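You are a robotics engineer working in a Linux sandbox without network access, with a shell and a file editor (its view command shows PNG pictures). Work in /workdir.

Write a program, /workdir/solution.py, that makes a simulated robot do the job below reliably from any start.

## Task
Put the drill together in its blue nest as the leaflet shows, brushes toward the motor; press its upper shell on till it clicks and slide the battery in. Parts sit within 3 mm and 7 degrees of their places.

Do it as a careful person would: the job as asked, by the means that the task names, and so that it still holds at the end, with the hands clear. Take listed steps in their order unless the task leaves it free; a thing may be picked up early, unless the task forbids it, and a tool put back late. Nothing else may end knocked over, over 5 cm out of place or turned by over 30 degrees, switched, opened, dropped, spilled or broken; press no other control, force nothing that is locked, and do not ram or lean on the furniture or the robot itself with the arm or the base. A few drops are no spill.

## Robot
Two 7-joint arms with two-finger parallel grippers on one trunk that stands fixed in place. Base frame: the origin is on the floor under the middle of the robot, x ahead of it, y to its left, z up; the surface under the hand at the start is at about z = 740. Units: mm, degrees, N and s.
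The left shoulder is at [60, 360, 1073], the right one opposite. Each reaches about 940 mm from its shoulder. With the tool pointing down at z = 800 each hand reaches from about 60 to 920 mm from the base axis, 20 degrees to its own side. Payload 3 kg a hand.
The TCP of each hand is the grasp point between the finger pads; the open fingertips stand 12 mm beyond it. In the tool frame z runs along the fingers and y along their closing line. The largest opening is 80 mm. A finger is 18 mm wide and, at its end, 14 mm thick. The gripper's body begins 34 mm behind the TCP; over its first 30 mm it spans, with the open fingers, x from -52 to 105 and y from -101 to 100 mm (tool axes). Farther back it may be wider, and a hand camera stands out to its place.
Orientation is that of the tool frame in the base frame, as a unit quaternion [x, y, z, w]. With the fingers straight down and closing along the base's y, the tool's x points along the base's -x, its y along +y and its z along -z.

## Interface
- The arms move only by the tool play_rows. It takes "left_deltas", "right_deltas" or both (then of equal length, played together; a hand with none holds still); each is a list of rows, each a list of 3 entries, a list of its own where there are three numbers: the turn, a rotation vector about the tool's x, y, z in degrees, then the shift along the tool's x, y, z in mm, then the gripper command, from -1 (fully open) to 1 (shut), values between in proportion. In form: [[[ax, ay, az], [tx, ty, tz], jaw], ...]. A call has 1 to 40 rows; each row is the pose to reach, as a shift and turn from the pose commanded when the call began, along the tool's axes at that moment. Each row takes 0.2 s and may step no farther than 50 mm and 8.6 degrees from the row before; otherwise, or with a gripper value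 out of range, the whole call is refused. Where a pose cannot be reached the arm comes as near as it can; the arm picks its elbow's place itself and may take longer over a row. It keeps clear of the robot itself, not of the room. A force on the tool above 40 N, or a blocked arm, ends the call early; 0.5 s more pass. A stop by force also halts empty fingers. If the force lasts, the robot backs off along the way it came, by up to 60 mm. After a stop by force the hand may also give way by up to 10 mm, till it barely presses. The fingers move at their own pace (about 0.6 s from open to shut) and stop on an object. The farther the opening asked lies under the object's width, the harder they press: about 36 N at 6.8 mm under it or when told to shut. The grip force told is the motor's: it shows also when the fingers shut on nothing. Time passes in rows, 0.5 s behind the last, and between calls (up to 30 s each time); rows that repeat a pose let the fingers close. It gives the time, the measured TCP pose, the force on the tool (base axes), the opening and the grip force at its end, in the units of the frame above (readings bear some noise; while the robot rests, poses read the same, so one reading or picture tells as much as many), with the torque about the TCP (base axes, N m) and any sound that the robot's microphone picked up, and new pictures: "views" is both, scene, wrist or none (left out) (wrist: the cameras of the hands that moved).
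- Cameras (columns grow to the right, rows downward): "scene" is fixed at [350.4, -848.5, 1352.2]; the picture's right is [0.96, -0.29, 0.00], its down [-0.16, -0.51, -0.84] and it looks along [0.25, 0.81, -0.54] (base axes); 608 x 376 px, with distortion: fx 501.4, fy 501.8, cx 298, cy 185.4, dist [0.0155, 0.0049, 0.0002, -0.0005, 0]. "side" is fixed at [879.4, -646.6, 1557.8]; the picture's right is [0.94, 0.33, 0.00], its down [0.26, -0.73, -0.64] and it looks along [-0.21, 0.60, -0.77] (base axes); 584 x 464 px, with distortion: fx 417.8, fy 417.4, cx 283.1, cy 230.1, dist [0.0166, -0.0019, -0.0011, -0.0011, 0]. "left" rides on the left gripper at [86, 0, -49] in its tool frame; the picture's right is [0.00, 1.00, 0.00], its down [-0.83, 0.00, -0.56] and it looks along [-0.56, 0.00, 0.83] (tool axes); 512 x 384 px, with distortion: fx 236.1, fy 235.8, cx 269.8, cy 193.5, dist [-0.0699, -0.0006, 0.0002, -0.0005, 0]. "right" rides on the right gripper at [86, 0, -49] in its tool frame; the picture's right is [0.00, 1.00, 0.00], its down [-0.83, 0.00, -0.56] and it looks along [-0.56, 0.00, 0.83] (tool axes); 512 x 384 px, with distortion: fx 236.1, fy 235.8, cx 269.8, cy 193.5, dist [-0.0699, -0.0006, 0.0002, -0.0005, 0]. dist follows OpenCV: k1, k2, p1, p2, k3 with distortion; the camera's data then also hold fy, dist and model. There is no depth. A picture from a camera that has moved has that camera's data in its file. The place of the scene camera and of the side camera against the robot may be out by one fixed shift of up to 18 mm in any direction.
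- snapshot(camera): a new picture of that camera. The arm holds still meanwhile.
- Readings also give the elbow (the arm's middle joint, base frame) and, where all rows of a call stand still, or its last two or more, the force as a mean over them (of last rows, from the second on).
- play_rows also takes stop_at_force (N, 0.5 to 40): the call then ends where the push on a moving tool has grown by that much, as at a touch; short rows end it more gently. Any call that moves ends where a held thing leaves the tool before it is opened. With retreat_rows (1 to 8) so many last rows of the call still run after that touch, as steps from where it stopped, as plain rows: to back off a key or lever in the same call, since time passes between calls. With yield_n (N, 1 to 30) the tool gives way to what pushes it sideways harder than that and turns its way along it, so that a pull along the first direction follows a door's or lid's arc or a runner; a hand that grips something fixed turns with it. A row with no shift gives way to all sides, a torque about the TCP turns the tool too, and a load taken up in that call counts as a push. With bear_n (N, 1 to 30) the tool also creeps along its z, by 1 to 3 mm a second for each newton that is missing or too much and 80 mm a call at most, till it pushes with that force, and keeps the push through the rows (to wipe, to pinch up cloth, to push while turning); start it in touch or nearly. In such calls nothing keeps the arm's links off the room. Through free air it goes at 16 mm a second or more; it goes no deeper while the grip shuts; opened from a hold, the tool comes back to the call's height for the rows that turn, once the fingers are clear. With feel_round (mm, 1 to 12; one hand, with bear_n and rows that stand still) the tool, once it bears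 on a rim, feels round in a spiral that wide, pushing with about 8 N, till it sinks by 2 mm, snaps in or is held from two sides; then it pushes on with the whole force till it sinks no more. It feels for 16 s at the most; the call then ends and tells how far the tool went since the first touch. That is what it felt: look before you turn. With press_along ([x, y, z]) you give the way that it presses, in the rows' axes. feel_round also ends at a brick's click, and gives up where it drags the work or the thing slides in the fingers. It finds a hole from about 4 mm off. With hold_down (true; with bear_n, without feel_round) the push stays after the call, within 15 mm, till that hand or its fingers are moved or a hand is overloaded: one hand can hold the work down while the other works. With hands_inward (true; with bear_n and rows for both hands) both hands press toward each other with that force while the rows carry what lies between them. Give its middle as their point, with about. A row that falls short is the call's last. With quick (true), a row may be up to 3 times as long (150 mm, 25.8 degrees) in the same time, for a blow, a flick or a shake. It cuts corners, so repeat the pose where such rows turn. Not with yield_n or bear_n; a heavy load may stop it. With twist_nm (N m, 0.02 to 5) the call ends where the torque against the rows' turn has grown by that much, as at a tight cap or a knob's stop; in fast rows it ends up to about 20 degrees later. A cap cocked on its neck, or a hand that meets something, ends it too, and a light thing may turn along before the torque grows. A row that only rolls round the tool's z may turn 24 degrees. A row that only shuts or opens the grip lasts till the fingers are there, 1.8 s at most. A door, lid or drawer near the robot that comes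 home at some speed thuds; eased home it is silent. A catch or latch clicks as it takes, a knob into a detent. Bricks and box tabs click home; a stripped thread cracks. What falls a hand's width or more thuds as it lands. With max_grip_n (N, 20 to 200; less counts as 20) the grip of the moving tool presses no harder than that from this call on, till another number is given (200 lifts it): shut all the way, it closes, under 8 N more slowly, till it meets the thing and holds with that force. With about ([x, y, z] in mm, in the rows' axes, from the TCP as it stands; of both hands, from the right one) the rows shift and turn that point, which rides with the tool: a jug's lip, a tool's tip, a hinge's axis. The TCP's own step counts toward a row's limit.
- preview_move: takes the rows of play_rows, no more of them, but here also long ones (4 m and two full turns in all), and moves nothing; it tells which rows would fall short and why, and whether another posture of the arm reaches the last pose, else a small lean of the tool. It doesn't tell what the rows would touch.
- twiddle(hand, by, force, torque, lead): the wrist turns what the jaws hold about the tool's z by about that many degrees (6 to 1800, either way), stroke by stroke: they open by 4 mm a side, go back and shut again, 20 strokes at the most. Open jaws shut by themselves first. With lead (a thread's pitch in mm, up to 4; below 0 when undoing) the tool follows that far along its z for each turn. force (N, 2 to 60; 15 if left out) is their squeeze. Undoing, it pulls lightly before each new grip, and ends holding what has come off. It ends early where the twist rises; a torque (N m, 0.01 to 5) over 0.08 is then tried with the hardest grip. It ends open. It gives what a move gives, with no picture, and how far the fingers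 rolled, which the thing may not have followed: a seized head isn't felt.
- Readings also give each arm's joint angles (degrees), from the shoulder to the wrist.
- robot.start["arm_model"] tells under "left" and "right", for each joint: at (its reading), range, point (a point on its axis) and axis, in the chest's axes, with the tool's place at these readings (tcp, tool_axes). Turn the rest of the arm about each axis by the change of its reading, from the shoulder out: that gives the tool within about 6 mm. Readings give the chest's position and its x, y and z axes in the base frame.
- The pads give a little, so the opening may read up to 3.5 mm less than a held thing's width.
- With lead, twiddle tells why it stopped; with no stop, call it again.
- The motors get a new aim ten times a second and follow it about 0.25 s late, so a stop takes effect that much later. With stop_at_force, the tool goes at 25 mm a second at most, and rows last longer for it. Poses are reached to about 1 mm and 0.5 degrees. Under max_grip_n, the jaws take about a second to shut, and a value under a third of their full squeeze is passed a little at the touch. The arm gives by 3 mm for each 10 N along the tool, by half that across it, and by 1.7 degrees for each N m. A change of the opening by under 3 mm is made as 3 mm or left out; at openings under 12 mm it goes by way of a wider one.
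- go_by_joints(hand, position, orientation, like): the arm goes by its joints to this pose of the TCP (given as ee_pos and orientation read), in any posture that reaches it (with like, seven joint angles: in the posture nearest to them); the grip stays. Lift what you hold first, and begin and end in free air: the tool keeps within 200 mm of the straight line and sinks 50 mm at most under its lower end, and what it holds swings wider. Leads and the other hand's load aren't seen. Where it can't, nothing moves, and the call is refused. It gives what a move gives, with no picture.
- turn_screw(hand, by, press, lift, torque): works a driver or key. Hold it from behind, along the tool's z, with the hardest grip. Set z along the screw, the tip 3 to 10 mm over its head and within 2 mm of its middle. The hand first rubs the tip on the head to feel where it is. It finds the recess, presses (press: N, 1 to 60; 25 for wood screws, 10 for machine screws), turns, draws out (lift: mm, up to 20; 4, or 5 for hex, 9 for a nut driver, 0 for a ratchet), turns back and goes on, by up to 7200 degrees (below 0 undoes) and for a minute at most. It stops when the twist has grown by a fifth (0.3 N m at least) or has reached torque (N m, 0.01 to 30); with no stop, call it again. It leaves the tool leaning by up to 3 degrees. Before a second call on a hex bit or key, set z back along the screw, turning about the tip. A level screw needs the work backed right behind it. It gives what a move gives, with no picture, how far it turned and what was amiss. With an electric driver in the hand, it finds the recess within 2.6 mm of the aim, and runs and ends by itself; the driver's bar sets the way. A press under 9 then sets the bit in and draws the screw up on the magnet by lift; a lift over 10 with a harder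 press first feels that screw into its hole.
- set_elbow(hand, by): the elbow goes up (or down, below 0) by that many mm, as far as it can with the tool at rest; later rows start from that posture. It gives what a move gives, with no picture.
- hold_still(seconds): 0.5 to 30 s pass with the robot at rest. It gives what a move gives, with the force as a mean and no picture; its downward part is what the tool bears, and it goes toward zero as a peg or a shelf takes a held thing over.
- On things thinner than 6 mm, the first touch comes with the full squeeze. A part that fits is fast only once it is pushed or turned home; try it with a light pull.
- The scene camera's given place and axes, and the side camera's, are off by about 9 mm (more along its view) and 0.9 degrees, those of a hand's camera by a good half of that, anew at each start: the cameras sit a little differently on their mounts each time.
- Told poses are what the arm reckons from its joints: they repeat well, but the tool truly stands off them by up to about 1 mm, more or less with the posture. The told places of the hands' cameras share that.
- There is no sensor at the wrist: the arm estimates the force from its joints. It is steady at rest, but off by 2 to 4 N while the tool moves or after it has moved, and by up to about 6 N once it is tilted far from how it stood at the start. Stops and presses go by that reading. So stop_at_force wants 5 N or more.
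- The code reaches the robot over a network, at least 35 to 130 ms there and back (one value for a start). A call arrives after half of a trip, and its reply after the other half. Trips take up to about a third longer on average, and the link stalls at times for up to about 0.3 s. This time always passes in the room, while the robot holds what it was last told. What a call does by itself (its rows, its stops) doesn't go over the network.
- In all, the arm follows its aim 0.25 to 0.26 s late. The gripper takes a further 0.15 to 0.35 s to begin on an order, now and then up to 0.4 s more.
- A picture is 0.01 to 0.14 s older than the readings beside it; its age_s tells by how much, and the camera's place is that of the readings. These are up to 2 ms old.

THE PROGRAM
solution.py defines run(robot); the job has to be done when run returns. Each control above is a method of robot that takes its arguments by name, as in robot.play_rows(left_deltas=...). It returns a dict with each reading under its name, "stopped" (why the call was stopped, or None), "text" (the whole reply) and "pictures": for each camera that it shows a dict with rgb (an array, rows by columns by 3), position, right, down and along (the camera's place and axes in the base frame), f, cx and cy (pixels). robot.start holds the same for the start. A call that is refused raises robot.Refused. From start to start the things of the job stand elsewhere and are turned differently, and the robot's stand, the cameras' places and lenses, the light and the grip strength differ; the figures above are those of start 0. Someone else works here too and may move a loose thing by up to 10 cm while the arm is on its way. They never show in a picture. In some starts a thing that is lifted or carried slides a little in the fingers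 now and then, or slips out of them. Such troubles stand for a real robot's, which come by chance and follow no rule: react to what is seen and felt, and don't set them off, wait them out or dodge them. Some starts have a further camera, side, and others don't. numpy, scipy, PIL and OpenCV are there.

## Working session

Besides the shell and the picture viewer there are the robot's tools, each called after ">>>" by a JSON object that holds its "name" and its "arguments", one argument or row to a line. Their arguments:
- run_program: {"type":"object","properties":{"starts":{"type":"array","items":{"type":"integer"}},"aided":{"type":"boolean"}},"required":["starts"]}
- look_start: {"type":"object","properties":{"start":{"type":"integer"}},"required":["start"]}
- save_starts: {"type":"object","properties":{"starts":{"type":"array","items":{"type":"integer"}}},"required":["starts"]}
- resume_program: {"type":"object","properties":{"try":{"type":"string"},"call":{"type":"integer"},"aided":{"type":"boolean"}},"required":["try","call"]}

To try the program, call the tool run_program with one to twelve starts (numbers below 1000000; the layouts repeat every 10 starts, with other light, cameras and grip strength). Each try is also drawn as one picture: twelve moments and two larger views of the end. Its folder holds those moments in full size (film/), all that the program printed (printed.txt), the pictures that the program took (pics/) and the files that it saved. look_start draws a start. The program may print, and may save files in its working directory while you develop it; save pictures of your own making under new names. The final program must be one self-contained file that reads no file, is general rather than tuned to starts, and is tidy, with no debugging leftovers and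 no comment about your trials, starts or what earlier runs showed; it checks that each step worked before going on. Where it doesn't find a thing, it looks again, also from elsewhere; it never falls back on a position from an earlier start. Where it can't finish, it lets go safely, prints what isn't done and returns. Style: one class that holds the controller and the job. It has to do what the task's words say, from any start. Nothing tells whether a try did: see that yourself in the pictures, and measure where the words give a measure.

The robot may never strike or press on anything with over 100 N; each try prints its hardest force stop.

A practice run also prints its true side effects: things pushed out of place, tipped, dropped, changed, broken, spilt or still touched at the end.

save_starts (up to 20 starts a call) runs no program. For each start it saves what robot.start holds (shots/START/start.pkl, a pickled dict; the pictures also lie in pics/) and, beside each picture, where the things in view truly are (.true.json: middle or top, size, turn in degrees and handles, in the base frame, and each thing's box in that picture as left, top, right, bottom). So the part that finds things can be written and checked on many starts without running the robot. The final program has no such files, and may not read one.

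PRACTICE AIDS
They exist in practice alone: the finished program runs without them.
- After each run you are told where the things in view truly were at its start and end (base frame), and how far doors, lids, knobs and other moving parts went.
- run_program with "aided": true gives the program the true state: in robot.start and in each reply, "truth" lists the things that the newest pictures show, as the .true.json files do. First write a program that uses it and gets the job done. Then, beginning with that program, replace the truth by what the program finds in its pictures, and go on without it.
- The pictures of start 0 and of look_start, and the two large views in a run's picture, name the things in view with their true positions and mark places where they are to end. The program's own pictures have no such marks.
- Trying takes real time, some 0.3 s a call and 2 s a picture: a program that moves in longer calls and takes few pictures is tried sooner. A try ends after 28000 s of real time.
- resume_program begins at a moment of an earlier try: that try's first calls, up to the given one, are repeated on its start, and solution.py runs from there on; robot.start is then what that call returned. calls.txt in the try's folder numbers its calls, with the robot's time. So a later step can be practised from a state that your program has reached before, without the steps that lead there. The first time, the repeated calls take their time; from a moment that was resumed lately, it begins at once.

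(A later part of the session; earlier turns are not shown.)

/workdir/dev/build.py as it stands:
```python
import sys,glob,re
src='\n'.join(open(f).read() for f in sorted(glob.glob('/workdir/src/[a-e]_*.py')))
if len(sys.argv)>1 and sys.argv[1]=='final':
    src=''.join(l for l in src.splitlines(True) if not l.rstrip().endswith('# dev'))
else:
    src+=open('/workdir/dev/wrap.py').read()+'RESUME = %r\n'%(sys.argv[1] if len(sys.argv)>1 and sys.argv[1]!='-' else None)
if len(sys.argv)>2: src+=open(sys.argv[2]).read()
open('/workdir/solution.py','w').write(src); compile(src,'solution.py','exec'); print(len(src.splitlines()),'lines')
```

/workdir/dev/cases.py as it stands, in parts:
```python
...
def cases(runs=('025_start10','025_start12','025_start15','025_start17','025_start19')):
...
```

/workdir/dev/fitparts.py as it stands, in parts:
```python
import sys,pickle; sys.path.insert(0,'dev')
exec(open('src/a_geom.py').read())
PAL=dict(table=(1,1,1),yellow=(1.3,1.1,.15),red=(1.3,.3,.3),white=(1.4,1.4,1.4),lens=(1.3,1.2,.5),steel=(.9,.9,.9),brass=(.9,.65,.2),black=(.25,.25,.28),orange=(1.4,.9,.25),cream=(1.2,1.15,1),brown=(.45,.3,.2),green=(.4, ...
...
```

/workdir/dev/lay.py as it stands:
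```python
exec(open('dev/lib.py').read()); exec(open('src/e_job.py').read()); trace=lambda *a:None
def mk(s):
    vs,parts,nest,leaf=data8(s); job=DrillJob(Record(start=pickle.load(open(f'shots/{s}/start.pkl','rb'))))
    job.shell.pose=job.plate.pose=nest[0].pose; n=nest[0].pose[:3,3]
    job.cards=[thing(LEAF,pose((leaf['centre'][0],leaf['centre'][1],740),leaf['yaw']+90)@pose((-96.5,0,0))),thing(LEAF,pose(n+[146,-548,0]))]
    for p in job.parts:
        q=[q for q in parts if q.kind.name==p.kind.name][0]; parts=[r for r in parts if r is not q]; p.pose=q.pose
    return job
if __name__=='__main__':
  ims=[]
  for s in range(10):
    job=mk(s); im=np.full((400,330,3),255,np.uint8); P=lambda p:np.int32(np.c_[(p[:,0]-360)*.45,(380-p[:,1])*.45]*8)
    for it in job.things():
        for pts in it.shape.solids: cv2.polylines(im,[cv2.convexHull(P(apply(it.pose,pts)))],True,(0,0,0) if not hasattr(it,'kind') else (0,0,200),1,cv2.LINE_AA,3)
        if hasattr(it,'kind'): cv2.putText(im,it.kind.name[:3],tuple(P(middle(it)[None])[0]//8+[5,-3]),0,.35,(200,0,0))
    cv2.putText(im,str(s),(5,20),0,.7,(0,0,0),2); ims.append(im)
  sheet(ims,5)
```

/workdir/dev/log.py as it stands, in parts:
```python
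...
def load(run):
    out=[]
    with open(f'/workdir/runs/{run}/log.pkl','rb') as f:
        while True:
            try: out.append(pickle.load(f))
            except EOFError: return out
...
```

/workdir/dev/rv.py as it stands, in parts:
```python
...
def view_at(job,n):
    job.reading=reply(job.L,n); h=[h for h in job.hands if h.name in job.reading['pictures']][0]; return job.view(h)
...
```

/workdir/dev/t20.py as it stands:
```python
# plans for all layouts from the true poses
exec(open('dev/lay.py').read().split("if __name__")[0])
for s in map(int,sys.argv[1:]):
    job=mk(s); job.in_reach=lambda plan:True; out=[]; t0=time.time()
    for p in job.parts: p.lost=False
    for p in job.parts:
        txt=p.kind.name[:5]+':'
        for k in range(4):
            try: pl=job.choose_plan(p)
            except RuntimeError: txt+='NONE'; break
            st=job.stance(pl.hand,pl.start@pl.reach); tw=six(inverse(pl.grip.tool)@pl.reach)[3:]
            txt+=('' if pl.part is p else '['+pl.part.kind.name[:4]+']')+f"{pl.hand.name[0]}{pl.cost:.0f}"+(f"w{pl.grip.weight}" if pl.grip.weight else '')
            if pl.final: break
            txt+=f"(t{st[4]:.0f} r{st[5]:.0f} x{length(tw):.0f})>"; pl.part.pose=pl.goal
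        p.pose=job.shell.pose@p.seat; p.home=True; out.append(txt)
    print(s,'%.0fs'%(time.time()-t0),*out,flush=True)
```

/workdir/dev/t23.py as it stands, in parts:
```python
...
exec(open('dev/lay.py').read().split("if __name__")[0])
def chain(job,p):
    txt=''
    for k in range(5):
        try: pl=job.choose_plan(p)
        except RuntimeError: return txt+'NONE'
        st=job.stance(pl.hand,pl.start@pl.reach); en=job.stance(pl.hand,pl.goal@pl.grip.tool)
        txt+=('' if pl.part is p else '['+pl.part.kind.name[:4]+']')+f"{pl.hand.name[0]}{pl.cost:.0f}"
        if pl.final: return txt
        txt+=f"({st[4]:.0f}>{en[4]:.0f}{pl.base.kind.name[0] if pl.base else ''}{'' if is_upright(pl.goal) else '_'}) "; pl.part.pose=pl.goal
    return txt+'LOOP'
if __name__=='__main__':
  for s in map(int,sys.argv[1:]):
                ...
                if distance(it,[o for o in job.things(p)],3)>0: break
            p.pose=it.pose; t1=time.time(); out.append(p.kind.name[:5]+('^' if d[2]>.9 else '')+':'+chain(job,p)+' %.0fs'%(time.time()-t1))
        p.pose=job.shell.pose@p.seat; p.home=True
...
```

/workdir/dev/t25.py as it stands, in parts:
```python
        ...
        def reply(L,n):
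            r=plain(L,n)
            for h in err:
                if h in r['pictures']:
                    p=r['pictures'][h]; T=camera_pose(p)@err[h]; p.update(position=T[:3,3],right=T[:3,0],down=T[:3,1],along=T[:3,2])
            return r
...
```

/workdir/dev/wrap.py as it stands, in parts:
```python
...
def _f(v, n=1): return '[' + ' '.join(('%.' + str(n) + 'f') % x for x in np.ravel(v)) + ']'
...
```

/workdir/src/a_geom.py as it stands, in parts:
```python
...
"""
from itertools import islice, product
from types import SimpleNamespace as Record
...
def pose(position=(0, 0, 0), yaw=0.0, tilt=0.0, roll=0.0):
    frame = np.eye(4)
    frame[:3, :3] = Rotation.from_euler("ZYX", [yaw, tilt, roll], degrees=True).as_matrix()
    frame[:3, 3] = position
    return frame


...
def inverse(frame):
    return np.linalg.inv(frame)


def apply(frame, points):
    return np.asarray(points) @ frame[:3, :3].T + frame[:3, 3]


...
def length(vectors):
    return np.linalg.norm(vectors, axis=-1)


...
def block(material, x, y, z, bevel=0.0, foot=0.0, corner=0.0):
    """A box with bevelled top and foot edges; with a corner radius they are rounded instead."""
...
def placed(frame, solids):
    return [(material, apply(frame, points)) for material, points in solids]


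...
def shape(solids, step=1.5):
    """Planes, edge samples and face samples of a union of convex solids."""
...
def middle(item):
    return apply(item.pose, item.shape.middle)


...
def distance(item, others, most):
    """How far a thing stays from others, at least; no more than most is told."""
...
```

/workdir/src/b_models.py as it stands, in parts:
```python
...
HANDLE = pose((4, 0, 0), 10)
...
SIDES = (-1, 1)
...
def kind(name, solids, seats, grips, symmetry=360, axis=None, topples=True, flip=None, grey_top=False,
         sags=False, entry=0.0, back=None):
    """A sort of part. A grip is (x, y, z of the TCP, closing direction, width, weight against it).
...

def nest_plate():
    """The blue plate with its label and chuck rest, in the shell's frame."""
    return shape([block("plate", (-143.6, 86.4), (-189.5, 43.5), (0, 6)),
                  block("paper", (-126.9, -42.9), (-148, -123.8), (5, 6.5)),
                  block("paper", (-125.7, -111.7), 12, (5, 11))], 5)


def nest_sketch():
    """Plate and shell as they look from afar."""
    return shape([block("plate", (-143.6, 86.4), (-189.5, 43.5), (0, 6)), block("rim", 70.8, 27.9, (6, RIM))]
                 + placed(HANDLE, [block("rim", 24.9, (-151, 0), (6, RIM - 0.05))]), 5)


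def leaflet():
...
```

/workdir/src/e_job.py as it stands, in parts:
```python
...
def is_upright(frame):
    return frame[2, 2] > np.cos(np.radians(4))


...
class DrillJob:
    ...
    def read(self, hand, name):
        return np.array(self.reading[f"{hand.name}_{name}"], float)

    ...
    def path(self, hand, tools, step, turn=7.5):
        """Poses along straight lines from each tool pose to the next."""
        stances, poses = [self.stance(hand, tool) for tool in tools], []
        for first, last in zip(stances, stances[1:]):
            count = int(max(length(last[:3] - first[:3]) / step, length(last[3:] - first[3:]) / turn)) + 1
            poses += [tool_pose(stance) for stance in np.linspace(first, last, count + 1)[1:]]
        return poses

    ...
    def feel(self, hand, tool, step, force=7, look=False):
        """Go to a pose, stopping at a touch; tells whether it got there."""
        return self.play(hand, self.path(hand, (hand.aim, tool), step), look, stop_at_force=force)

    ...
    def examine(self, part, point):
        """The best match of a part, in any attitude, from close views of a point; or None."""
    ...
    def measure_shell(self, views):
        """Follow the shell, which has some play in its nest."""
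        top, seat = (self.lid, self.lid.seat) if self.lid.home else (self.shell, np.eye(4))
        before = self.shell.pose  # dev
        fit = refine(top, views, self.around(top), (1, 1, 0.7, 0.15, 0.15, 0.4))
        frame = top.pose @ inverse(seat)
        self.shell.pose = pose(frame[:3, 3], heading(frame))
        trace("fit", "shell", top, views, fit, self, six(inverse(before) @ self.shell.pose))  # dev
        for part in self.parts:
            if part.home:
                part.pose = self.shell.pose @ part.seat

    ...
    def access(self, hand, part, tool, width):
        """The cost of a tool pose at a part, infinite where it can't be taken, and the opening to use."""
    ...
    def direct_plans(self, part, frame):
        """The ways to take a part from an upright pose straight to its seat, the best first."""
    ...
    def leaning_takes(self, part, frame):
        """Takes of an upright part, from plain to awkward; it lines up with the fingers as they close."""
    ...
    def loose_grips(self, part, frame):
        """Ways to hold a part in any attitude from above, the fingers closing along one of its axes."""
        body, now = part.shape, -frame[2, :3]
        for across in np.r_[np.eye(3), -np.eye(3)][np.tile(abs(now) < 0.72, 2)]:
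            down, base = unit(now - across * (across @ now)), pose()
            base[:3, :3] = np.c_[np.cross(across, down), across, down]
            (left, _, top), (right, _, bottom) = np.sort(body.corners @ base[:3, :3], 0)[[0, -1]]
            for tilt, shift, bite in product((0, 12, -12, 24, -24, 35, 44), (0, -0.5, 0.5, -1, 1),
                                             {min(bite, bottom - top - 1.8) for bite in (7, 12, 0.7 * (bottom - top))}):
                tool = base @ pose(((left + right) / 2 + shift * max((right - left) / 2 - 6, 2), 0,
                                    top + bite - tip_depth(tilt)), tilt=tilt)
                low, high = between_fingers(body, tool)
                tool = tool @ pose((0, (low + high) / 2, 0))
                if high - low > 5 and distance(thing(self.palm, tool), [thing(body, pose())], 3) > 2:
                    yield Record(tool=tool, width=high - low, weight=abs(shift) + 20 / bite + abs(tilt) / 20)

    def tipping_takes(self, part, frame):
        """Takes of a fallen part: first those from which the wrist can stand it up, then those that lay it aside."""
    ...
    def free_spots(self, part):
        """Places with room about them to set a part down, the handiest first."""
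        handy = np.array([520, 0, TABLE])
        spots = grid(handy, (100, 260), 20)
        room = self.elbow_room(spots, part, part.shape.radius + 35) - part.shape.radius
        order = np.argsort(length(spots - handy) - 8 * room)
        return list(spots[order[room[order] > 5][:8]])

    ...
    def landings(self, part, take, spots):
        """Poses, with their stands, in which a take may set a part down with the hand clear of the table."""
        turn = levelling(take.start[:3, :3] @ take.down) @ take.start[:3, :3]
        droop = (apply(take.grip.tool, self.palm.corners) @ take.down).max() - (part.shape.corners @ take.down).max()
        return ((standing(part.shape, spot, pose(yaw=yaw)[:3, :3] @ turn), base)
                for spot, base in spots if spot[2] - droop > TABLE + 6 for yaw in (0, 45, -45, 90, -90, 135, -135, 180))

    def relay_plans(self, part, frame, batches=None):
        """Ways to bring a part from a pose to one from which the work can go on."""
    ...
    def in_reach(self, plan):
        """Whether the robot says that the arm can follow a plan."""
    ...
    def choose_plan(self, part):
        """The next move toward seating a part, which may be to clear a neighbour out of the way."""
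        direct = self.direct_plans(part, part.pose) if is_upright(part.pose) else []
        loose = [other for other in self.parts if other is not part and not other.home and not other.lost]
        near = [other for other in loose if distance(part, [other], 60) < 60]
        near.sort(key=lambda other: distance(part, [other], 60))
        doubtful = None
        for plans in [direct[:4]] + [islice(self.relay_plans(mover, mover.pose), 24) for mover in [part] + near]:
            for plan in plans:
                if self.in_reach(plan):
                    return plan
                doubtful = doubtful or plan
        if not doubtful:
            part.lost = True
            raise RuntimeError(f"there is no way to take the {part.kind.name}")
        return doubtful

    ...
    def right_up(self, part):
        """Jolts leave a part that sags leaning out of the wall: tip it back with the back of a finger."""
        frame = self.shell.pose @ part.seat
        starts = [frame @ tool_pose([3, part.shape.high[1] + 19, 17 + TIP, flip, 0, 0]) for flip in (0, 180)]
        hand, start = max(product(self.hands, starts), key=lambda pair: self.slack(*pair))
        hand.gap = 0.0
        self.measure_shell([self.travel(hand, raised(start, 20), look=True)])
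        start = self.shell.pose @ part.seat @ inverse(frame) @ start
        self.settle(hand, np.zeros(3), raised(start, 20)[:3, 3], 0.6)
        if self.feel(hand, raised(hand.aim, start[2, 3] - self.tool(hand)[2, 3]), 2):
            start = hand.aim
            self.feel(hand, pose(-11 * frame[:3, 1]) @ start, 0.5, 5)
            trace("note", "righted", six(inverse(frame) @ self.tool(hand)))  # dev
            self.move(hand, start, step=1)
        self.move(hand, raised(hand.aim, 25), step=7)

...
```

View /workdir/pics/m.png

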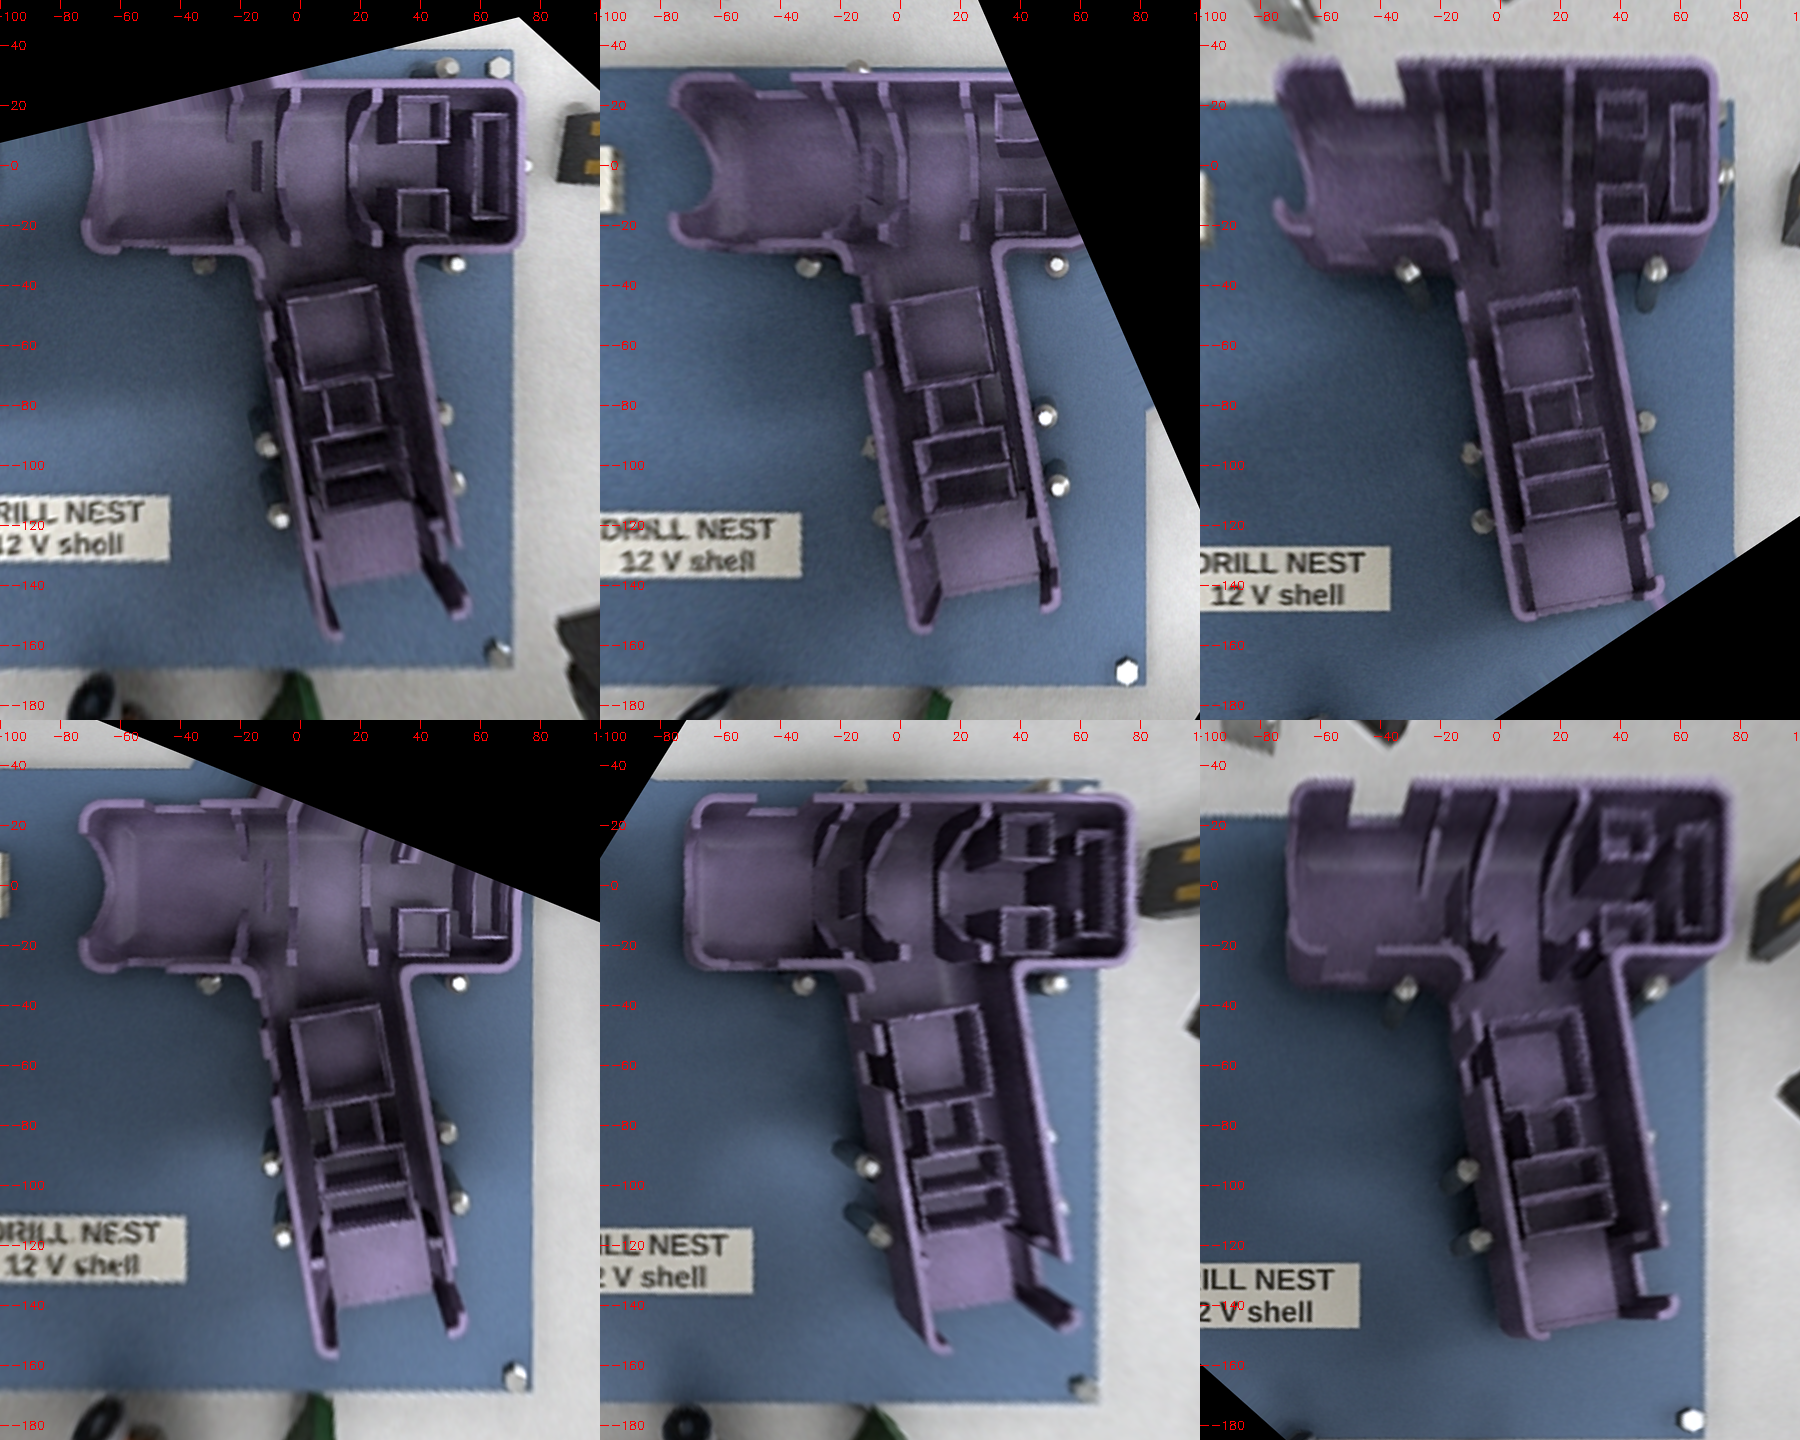

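```bash
cd /workdir; python3 - <<'E'
p='src/b_models.py'; s=open(p).read()
old=s[s.index('def nest_plate('):s.index('def nest_sketch(')]
new='''def nest_plate():
    """The blue plate with its label, chuck rest and pegs, in the shell's frame."""
    spots = [pose((x, y, 0)) for x, y in ((-31.5, -33), (52, -33), (76, 0), (50, 33), (-14, 33))]
    spots += [HANDLE @ pose((30 * s, y, 0)) for s in SIDES for y in (-90.3, -114.4)]
    body = shape([block("plate", (-143.6, 86.4), (-189.5, 43.5), (0, 6)),
                  block("paper", (-126.9, -42.9), (-148, -123.8), (5, 6.5)),
                  block("paper", (-125.7, -111.7), 12, (5, 11))]
                 + [solid for spot in spots for solid in placed(spot, [block("steel", 3.6, 3.6, (5, 23))])], 3)
    body.edges = body.edges[(body.edges[:, 2] < 12) & (abs(body.edges[:, 5]) < 0.5)]
    return body


'''
s=s.replace(old,new); open(p,'w').write(s)
p='src/e_job.py'; s=open(p).read()
s=s.replace("self.feel(hand, pose(-11 * frame[:3, 1]) @ start, 0.5, 5)","self.feel(hand, pose(-8.5 * frame[:3, 1]) @ start, 0.5, 6)")
s=s.replace('''        for part in self.parts:
            if part.kind.sags:''','''        for part in reversed(self.parts):
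            if part.kind.sags:''')
open(p,'w').write(s)
E
cat dev/cases.py; cat /tmp/close.py | head -40
```

```text
exec(open('/workdir/dev/rv.py').read())
def cases(runs=('025_start10','025_start12','025_start15','025_start17','025_start19')):
    for run in runs:
        L=log.load(run); job=job_at(run,999,L); has={e[0] for e in L if e[3]['pictures'] and e[1]=='play_rows'}
        for k,c in enumerate(pickle.load(open(f'/workdir/runs/{run}/cases.pkl','rb'))):
            for p,f,l in zip(job.parts,c['poses'],c['lost']): p.pose,p.lost=f,l
            c['tag']=run[-2:]+'.%d'%k; c['job']=job; c['part']=job.parts[c['index']]
            c['closeN']=[n for n in range(c['close'][0]+1,c['close'][1]+1) if n in has]
            yield c
__name__='x'
exec(open('/tmp/far.py').read())
def close(job,part,views,centre):
    body=part.shape; known=tidy(job,part); pitch=max(4,body.radius/9); scene=[job.table]+known
    atlas=[evidence(v,known,job.cards) for v in views]
    spots,eye=grid(np.r_[centre[:2],TABLE],3.2*pitch,pitch),np.r_[centre[:2],TABLE+1e4]
    spots[:,2]=eye[2]+np.minimum(cast(scene,eye,spots)[0],1)*(TABLE-eye[2])
    yaws=np.arange(0,360,15 if body.radius>40 else 22.5)
    trials=[(spots+(0,0,(body.corners@d).max()-body.middle@d),yawed(levelling(d),yaws)) for d in part.kind.downs]
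    t0=time.time(); a=identify(body,atlas,trials,scene,pitch,10,10); t1=time.time()
    c=middle(a) if a and a.score>.3 else centre
    places=np.concatenate([grid(c+(0,0,z*pitch),2.1*pitch,pitch) for z in range(-3,4)])
    b=identify(body,atlas,[(places,yawed(levelling(d),yaws)) for d in sphere(60)],scene,pitch,10,10,True)
    return a,b,t1-t0,time.time()-t1
rng=np.random.default_rng(0); out=[]
for i,c in enumerate(cases()):
    if i%2!=int(sys.argv[1]): continue
    job=c['job']; p=c['part']; t=c['truth']; views=[view_at(job,n) for n in c['closeN']]
    a,b,ta,tb=close(job,p,views,t['centre']+rng.uniform(-4,4,3))
    d=lambda f:'e%2.0f t%3.0f s%.2f'%(length(middle(f)-t['centre']),np.degrees(np.arccos(np.clip(f.pose[2,2],-1,1))),f.score) if f else None
    print(c['tag'],p.kind.name[:6],'t%d'%t['tilt'],'|',d(a),'|',d(b),'| %.0f %.0fs'%(ta,tb),flush=True); out.append((c['tag'],a and a.pose,b and b.pose))
    p.shape.templates.clear()
pickle.dump(out,open('/tmp/close%s.pkl'%sys.argv[1],'wb'))
```

```bash
cd /workdir; export OMP_NUM_THREADS=1 OPENBLAS_NUM_THREADS=1; cat > dev/t26.py <<'E'
# plans for the logged drop outcomes
exec(open('dev/cases.py').read()); trace=lambda *a:None
src=open('dev/t23.py').read(); exec(src[src.index('def chain'):src.index('if __name__==\'__main__\'')])
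import os
fit=pickle.load(open('/tmp/fit26.pkl','rb')) if os.path.exists('/tmp/fit26.pkl') else {}
for i,c in enumerate(cases()):
    if (sys.argv[1] in '01' and i%2!=int(sys.argv[1])) or (sys.argv[1] not in '01' and c['tag'] not in sys.argv[1:]): continue
    job=c['job']; p=c['part']; t=c['truth']; job.plate.shape=nest_plate(); job.in_reach=lambda plan:True; job.reading=reply(job.L,0)
    for q in job.parts:
        q.failed=[]; q.home=False; q.tries=0
        if q.lost: q.pose=None
    f='/tmp/fit26_%s.pkl'%c['tag']
    if not os.path.exists(f):
        views=[view_at(job,n) for n in c['closeN']]; job.look_round=lambda *a:views
        it=job.examine(p,np.array(t['centre'],float)+(2,-2,1)); pickle.dump((it.pose,it.score),open(f,'wb'))
    p.pose,score=pickle.load(open(f,'rb')); p.lost=False; t1=time.time()
    local=apply(inverse(job.shell.pose),middle(p))
    print(c['tag'],p.kind.name[:6],_f(local,0),'t%d'%t['tilt'],'fit e%.0f t%.0f s%.2f'%(length(middle(p)-t['centre']),np.degrees(np.arccos(np.clip(p.pose[2,2],-1,1))),score),'gap %.0f'%distance(p,[job.shell],30),'|',chain(job,p),'%.0fs'%(time.time()-t1),flush=True)
E
(timeout 570 python3 dev/t26.py 0 > /tmp/a.txt 2>&1 & timeout 570 python3 dev/t26.py 1 > /tmp/b.txt 2>&1; wait); sort -V /tmp/a.txt /tmp/b.txt
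```

```text
10.0 contro [-86 -129 23] t0 fit e1 t0 s0.52 gap 30 | r0 0s
10.1 capaci [-80 -147 13] t90 fit e0 t91 s0.35 gap 30 | l13(-12>79b) l1 1s
10.2 work l [-56 -4 20] t100 fit e1 t97 s0.62 gap 1 | r14(-21>-32u_) r13(-12>78b) r7 19s
10.3 dust f [-34 -3 15] t88 fit e1 t87 s0.78 gap 1 | r8(0>5u_) r20(-12>78b) r5 12s
10.4 gear u [-117 -101 27] t64 fit e1 t0 s0.57 gap 30 | r0 0s
10.5 revers [-228 -157 10] t0 fit e0 t0 s0.63 gap 30 | r3 0s
10.6 brush  [-34 -48 13] t90 fit e1 t90 s0.69 gap 8 | NONE 61s
10.7 termin [-55 -60 11] t90 fit e2 t90 s0.47 gap 16 | r8(0>0_) r16(-12>78b) l1 9s
10.8 belt c [14 -50 27] t90 fit e1 t88 s0.53 gap -0 | NONE 50s
10.9 batter [-136 -24 34] t86 fit e1 t87 s0.56 gap 22 | l16(-23>63) r0 0s
10.10 speed  [-95 -2 17] t0 fit e1 t0 s0.38 gap 12 | r0 0s
12.0 brush  [58 -8 34] t76 fit e2 t75 s0.68 gap -0 | r13(0>75b) r2 1s
12.1 contro [-96 -28 11] t90 fit e1 t90 s0.66 gap 7 | l15(-12>-12_) r17(-12>78b) r0 13s
12.2 termin [-39 -1 23] t90 fit e1 t90 s0.46 gap 1 | l22(-12>78b) r1 2s
12.3 trigge [-175 -118 13] t90 fit e1 t90 s0.42 gap 30 | r12(-12>78b) r4 1s
12.4 motor [-79 -87 25] t17 fit e1 t0 s0.58 gap 30 | r4 0s
12.5 batter [-148 -84 28] t29 fit e1 t30 s0.70 gap 30 | r2(30>0) r0 0s
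12.6 revers [117 -122 8] t90 fit e0 t90 s0.69 gap 30 | r15(-24>66u) r3 0s
12.7 upper  [-162 -39 47] t21 fit e1 t21 s0.76 gap 25 | [work]l7(12>12) [dust]l0(0>0) NONE 58s
15.0 dust f [-280 -86 14] t0 fit e1 t0 s0.55 gap 30 | r6 0s
15.1 gear u [-109 -81 27] t14 fit e1 t0 s0.58 gap 30 | r0 0s
15.2 speed  [-117 -130 12] t90 fit e1 t90 s0.60 gap 30 | l5(0>-0_) r15(-12>78b) l5 13s
15.3 upper  [-82 -141 32] t12 fit e1 t12 s0.78 gap 2 | r0(12>0) r0 0s
15.4 capaci [-170 -153 7] t90 fit e1 t90 s0.54 gap 30 | r13(11>19_) l16(-12>78b) l1 32s
15.5 batter [-102 -86 78] t11 fit e1 t11 s0.50 gap 30 | r0(10>0) r0 0s
15.6 motor [31 -217 34] t90 fit e1 t89 s0.47 gap 30 | NONE 0s
15.7 brush  [-246 42 12] t0 fit e1 t0 s0.76 gap 30 | l8 0s
17.0 capaci [-90 -86 13] t90 fit e1 t90 s0.68 gap 30 | l13(-12>78b) r0 1s
17.2 dust f [5 -27 25] t90 fit e1 t88 s0.65 gap -0 | l7(-24>6_) r11(-12>78b) r1 10s
AttributeError: 'NoneType' object has no attribute 'pose'
Traceback (most recent call last):
  File "/workdir/dev/t26.py", line 15, in <module>
    it=job.examine(p,np.array(t['centre'],float)+(2,-2,1)); pickle.dump((it.pose,it.score),open(f,'wb'))
                                                                         ^^^^^^^
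```

```bash
cd /workdir; export OMP_NUM_THREADS=1 OPENBLAS_NUM_THREADS=1; sed -i "s/(2,-2,1)); pickle.dump/(2,-2,1))\n        if not it: print(c['tag'],'unseen'); continue\n        pickle.dump/" dev/t26.py
(timeout 570 python3 dev/t26.py 17.{1,3,4,5,6,7,8,9,10,11} > /tmp/a.txt 2>&1 & timeout 570 python3 dev/t26.py 19.{0,1,2,3,4,5,6,7,8,9,10,11,12} > /tmp/b.txt 2>&1; wait); sort -V /tmp/a.txt /tmp/b.txt
```

```text
17.1 speed  [-100 -173 17] t0 fit e1 t0 s0.66 gap 30 | l1 0s
17.3 batter [-86 -166 30] t0 fit e0 t0 s0.60 gap 30 | r0 0s
17.4 brush  [-60 -36 19] t0 fit e1 t0 s0.52 gap 1 | r6(-0>0) r1 2s
17.5 trigge [-187 -40 13] t90 fit e1 t90 s0.60 gap 30 | l2(0>-0_) r13(-24>66u) r0 6s
17.6 contro [-100 -155 61] t0 fit e1 t0 s0.47 gap 30 | r0 0s
17.7 belt c [65 -83 17] t0 fit e0 t0 s0.43 gap 9 | r26 0s
17.8 gear u [-193 128 21] t42 fit e1 t0 s0.50 gap 30 | l11(-12>-12) l1 0s
17.9 revers [-175 -139 10] t0 fit e1 t0 s0.73 gap 30 | r3 0s
17.10 upper  [-90 -131 55] t20 fit e1 t20 s0.67 gap 12 | r0(-16>0) r0 0s
19.0 revers [-388 -185 10] t0 fit e1 t0 s0.67 gap 30 | l20 0s
19.1 upper  [351 51 13] t0 fit e1 t0 s0.74 gap 30 | r13 0s
19.2 trigge [-104 -174 22] t0 fit e0 t0 s0.61 gap 30 | r0 0s
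19.3 brush  [66 -129 19] t0 fit e1 t0 s0.60 gap 7 | r10(12>12) r1 1s
19.4 batter [-207 -159 24] t90 fit e0 t90 s0.68 gap 30 | l19(-24>66) r0 0s
19.5 termin [8 -5 26] t9 fit e0 t9 s0.52 gap 1 | r3(-21>-12) r0 0s
19.6 contro [78 -152 23] t0 fit e1 t0 s0.64 gap 10 | r1 0s
19.7 dust f [-114 -130 19] t0 fit e1 t0 s0.64 gap 30 | r1 0s
```

```bash
cd /workdir; export OMP_NUM_THREADS=1 OPENBLAS_NUM_THREADS=1; cat > /tmp/d.py <<'E'
exec(open('dev/cases.py').read()); trace=lambda *a:None
for c in cases(('025_start12','025_start15')):
    if c['tag'] not in ('15.6','12.7'): continue
    job=c['job']; p=c['part']; job.plate.shape=nest_plate(); job.reading=reply(job.L,0)
    for q in job.parts:
        q.failed=[]; q.home=False; q.tries=0
        if q.lost: q.pose=None
    p.pose,score=pickle.load(open('/tmp/fit26_%s.pkl'%c['tag'],'rb')); p.lost=False
    print(c['tag'],p.pose.round(2), [(q.kind.name,distance(p,[q],30).round(1)) for q in job.parts if q is not p and q.pose is not None and distance(p,[q],30)<30])
    spots=[(s,None) for s in job.free_spots(p)]; print(len(spots))
    if c['tag']=='15.6':
        print(len(list(job.loose_grips(p,p.pose))))
        for takes in job.tipping_takes(p,p.pose):
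            takes=list(takes); print(len(takes),sum(any(job.landings(p,t,spots)) for t in takes))
    else:
        for takes in job.leaning_takes(p,p.pose):
            print(len(takes),sum(job.access(h,p,t.start@t.reach,t.grip.width)[1] is not None for t in takes for h in job.hands))
E
python3 /tmp/d.py
```

```text
12.7 [[  0.16   0.93   0.34 713.64]
 [ -0.99   0.13   0.11  84.52]
 [  0.06  -0.35   0.93 753.74]
 [  0.     0.     0.     1.  ]] [('work light', np.float64(29.4))]
0
32 22
64 47
64 49
64 54
192 147
640 514
15.6 [[  -0.      0.9     0.44  474.93]
 [  -0.01   -0.44    0.9  -131.76]
 [   1.      0.      0.01  764.02]
 [   0.      0.      0.      1.  ]] []
8
320
70 0
0 0
0 0
0 0
0 0
```

```bash
cd /workdir; export OMP_NUM_THREADS=1 OPENBLAS_NUM_THREADS=1; python3 - <<'E'
p='src/e_job.py'; s=open(p).read()
s=s.replace("product((0, 12, -12, 24, -24, 35, 44), (0, -0.5, 0.5, -1, 1),","product((0, 12, -12, 24, -24, 35, 44, -44), (0, -0.5, 0.5, -1, 1),")
old=s[s.index("        direct = self.direct_plans(part, part.pose) if is_upright"):s.index("        if not doubtful:")]
new='''        direct = self.direct_plans(part, part.pose)[:4] if part.pose[2, 2] > 0.8 else []
        own = [direct, islice(self.relay_plans(part, part.pose), 24)]
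        loose = [other for other in self.parts if other is not part and not other.home and not other.lost]
        near = [other for other in loose if distance(part, [other], 60) < 60]
        near.sort(key=lambda other: distance(part, [other], 60))
        doubtful = None
        for plan in chain(*(own if is_upright(part.pose) else own[::-1]),
                          *(islice(self.relay_plans(other, other.pose), 24) for other in near)):
            if self.in_reach(plan):
                return plan
            doubtful = doubtful or plan
'''
s=s.replace(old,new); open(p,'w').write(s)
p='src/a_geom.py'; s=open(p).read()
s=s.replace("from itertools import islice, product","from itertools import chain, islice, product"); open(p,'w').write(s)
E
sed -i 's/def chain(/def plan_chain(/; s/+chain(job/+plan_chain(job/' dev/t23.py; sed -i "s/def chain/def plan_chain/; s/,chain(job/,plan_chain(job/" dev/t26.py; python3 dev/t26.py 12.7 15.6 15.3; python3 dev/t20.py 1 6; python3 dev/build.py
```

```text
12.7 upper  [-162 -39 47] t21 fit e1 t21 s0.76 gap 25 | l1 0s
15.3 upper  [-82 -141 32] t12 fit e1 t12 s0.78 gap 2 | r0(12>0) r0 0s
15.6 motor [31 -217 34] t90 fit e1 t89 s0.47 gap 30 | l12(-44>45) r4 0s
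1 1s brush:r1 brush:r4 dust :r1 rever:r3 work :r7(t12 r0 x0)>r0 speed:r0 belt :r0 motor:r21w3(t35 r0 x0)>r4 gear :l27w3 termi:l4 contr:l6(t-22 r0 x0)>r0 capac:l9 trigg:r6w1 upper:r2 batte:r0
6 2s brush:r4(t12 r0 x0)>r1 brush:l29(t44 r8 x37)>r1 dust :l1(t0 r0 x0)>r1 rever:r6 work :r0 speed:r0 belt :r3 motor:l11 gear :l3 termi:r0 contr:r0 capac:r0 trigg:r7w1 upper:r1 batte:r0
1888 lines
```

```bash
cd /workdir && ls && wc -l src/*.py && ls runs | tail -5 && python3 dev/build.py && wc -l solution.py
```

```text
dev
pics
runs
shots
solution.py
src
start0
  242 src/a_geom.py
  214 src/b_models.py
  178 src/c_vision.py
  279 src/d_search.py
  867 src/e_job.py
 1780 total
026_start22
026_start23
026_start24
026_start28
027_start22
1888 lines
1888 solution.py
```

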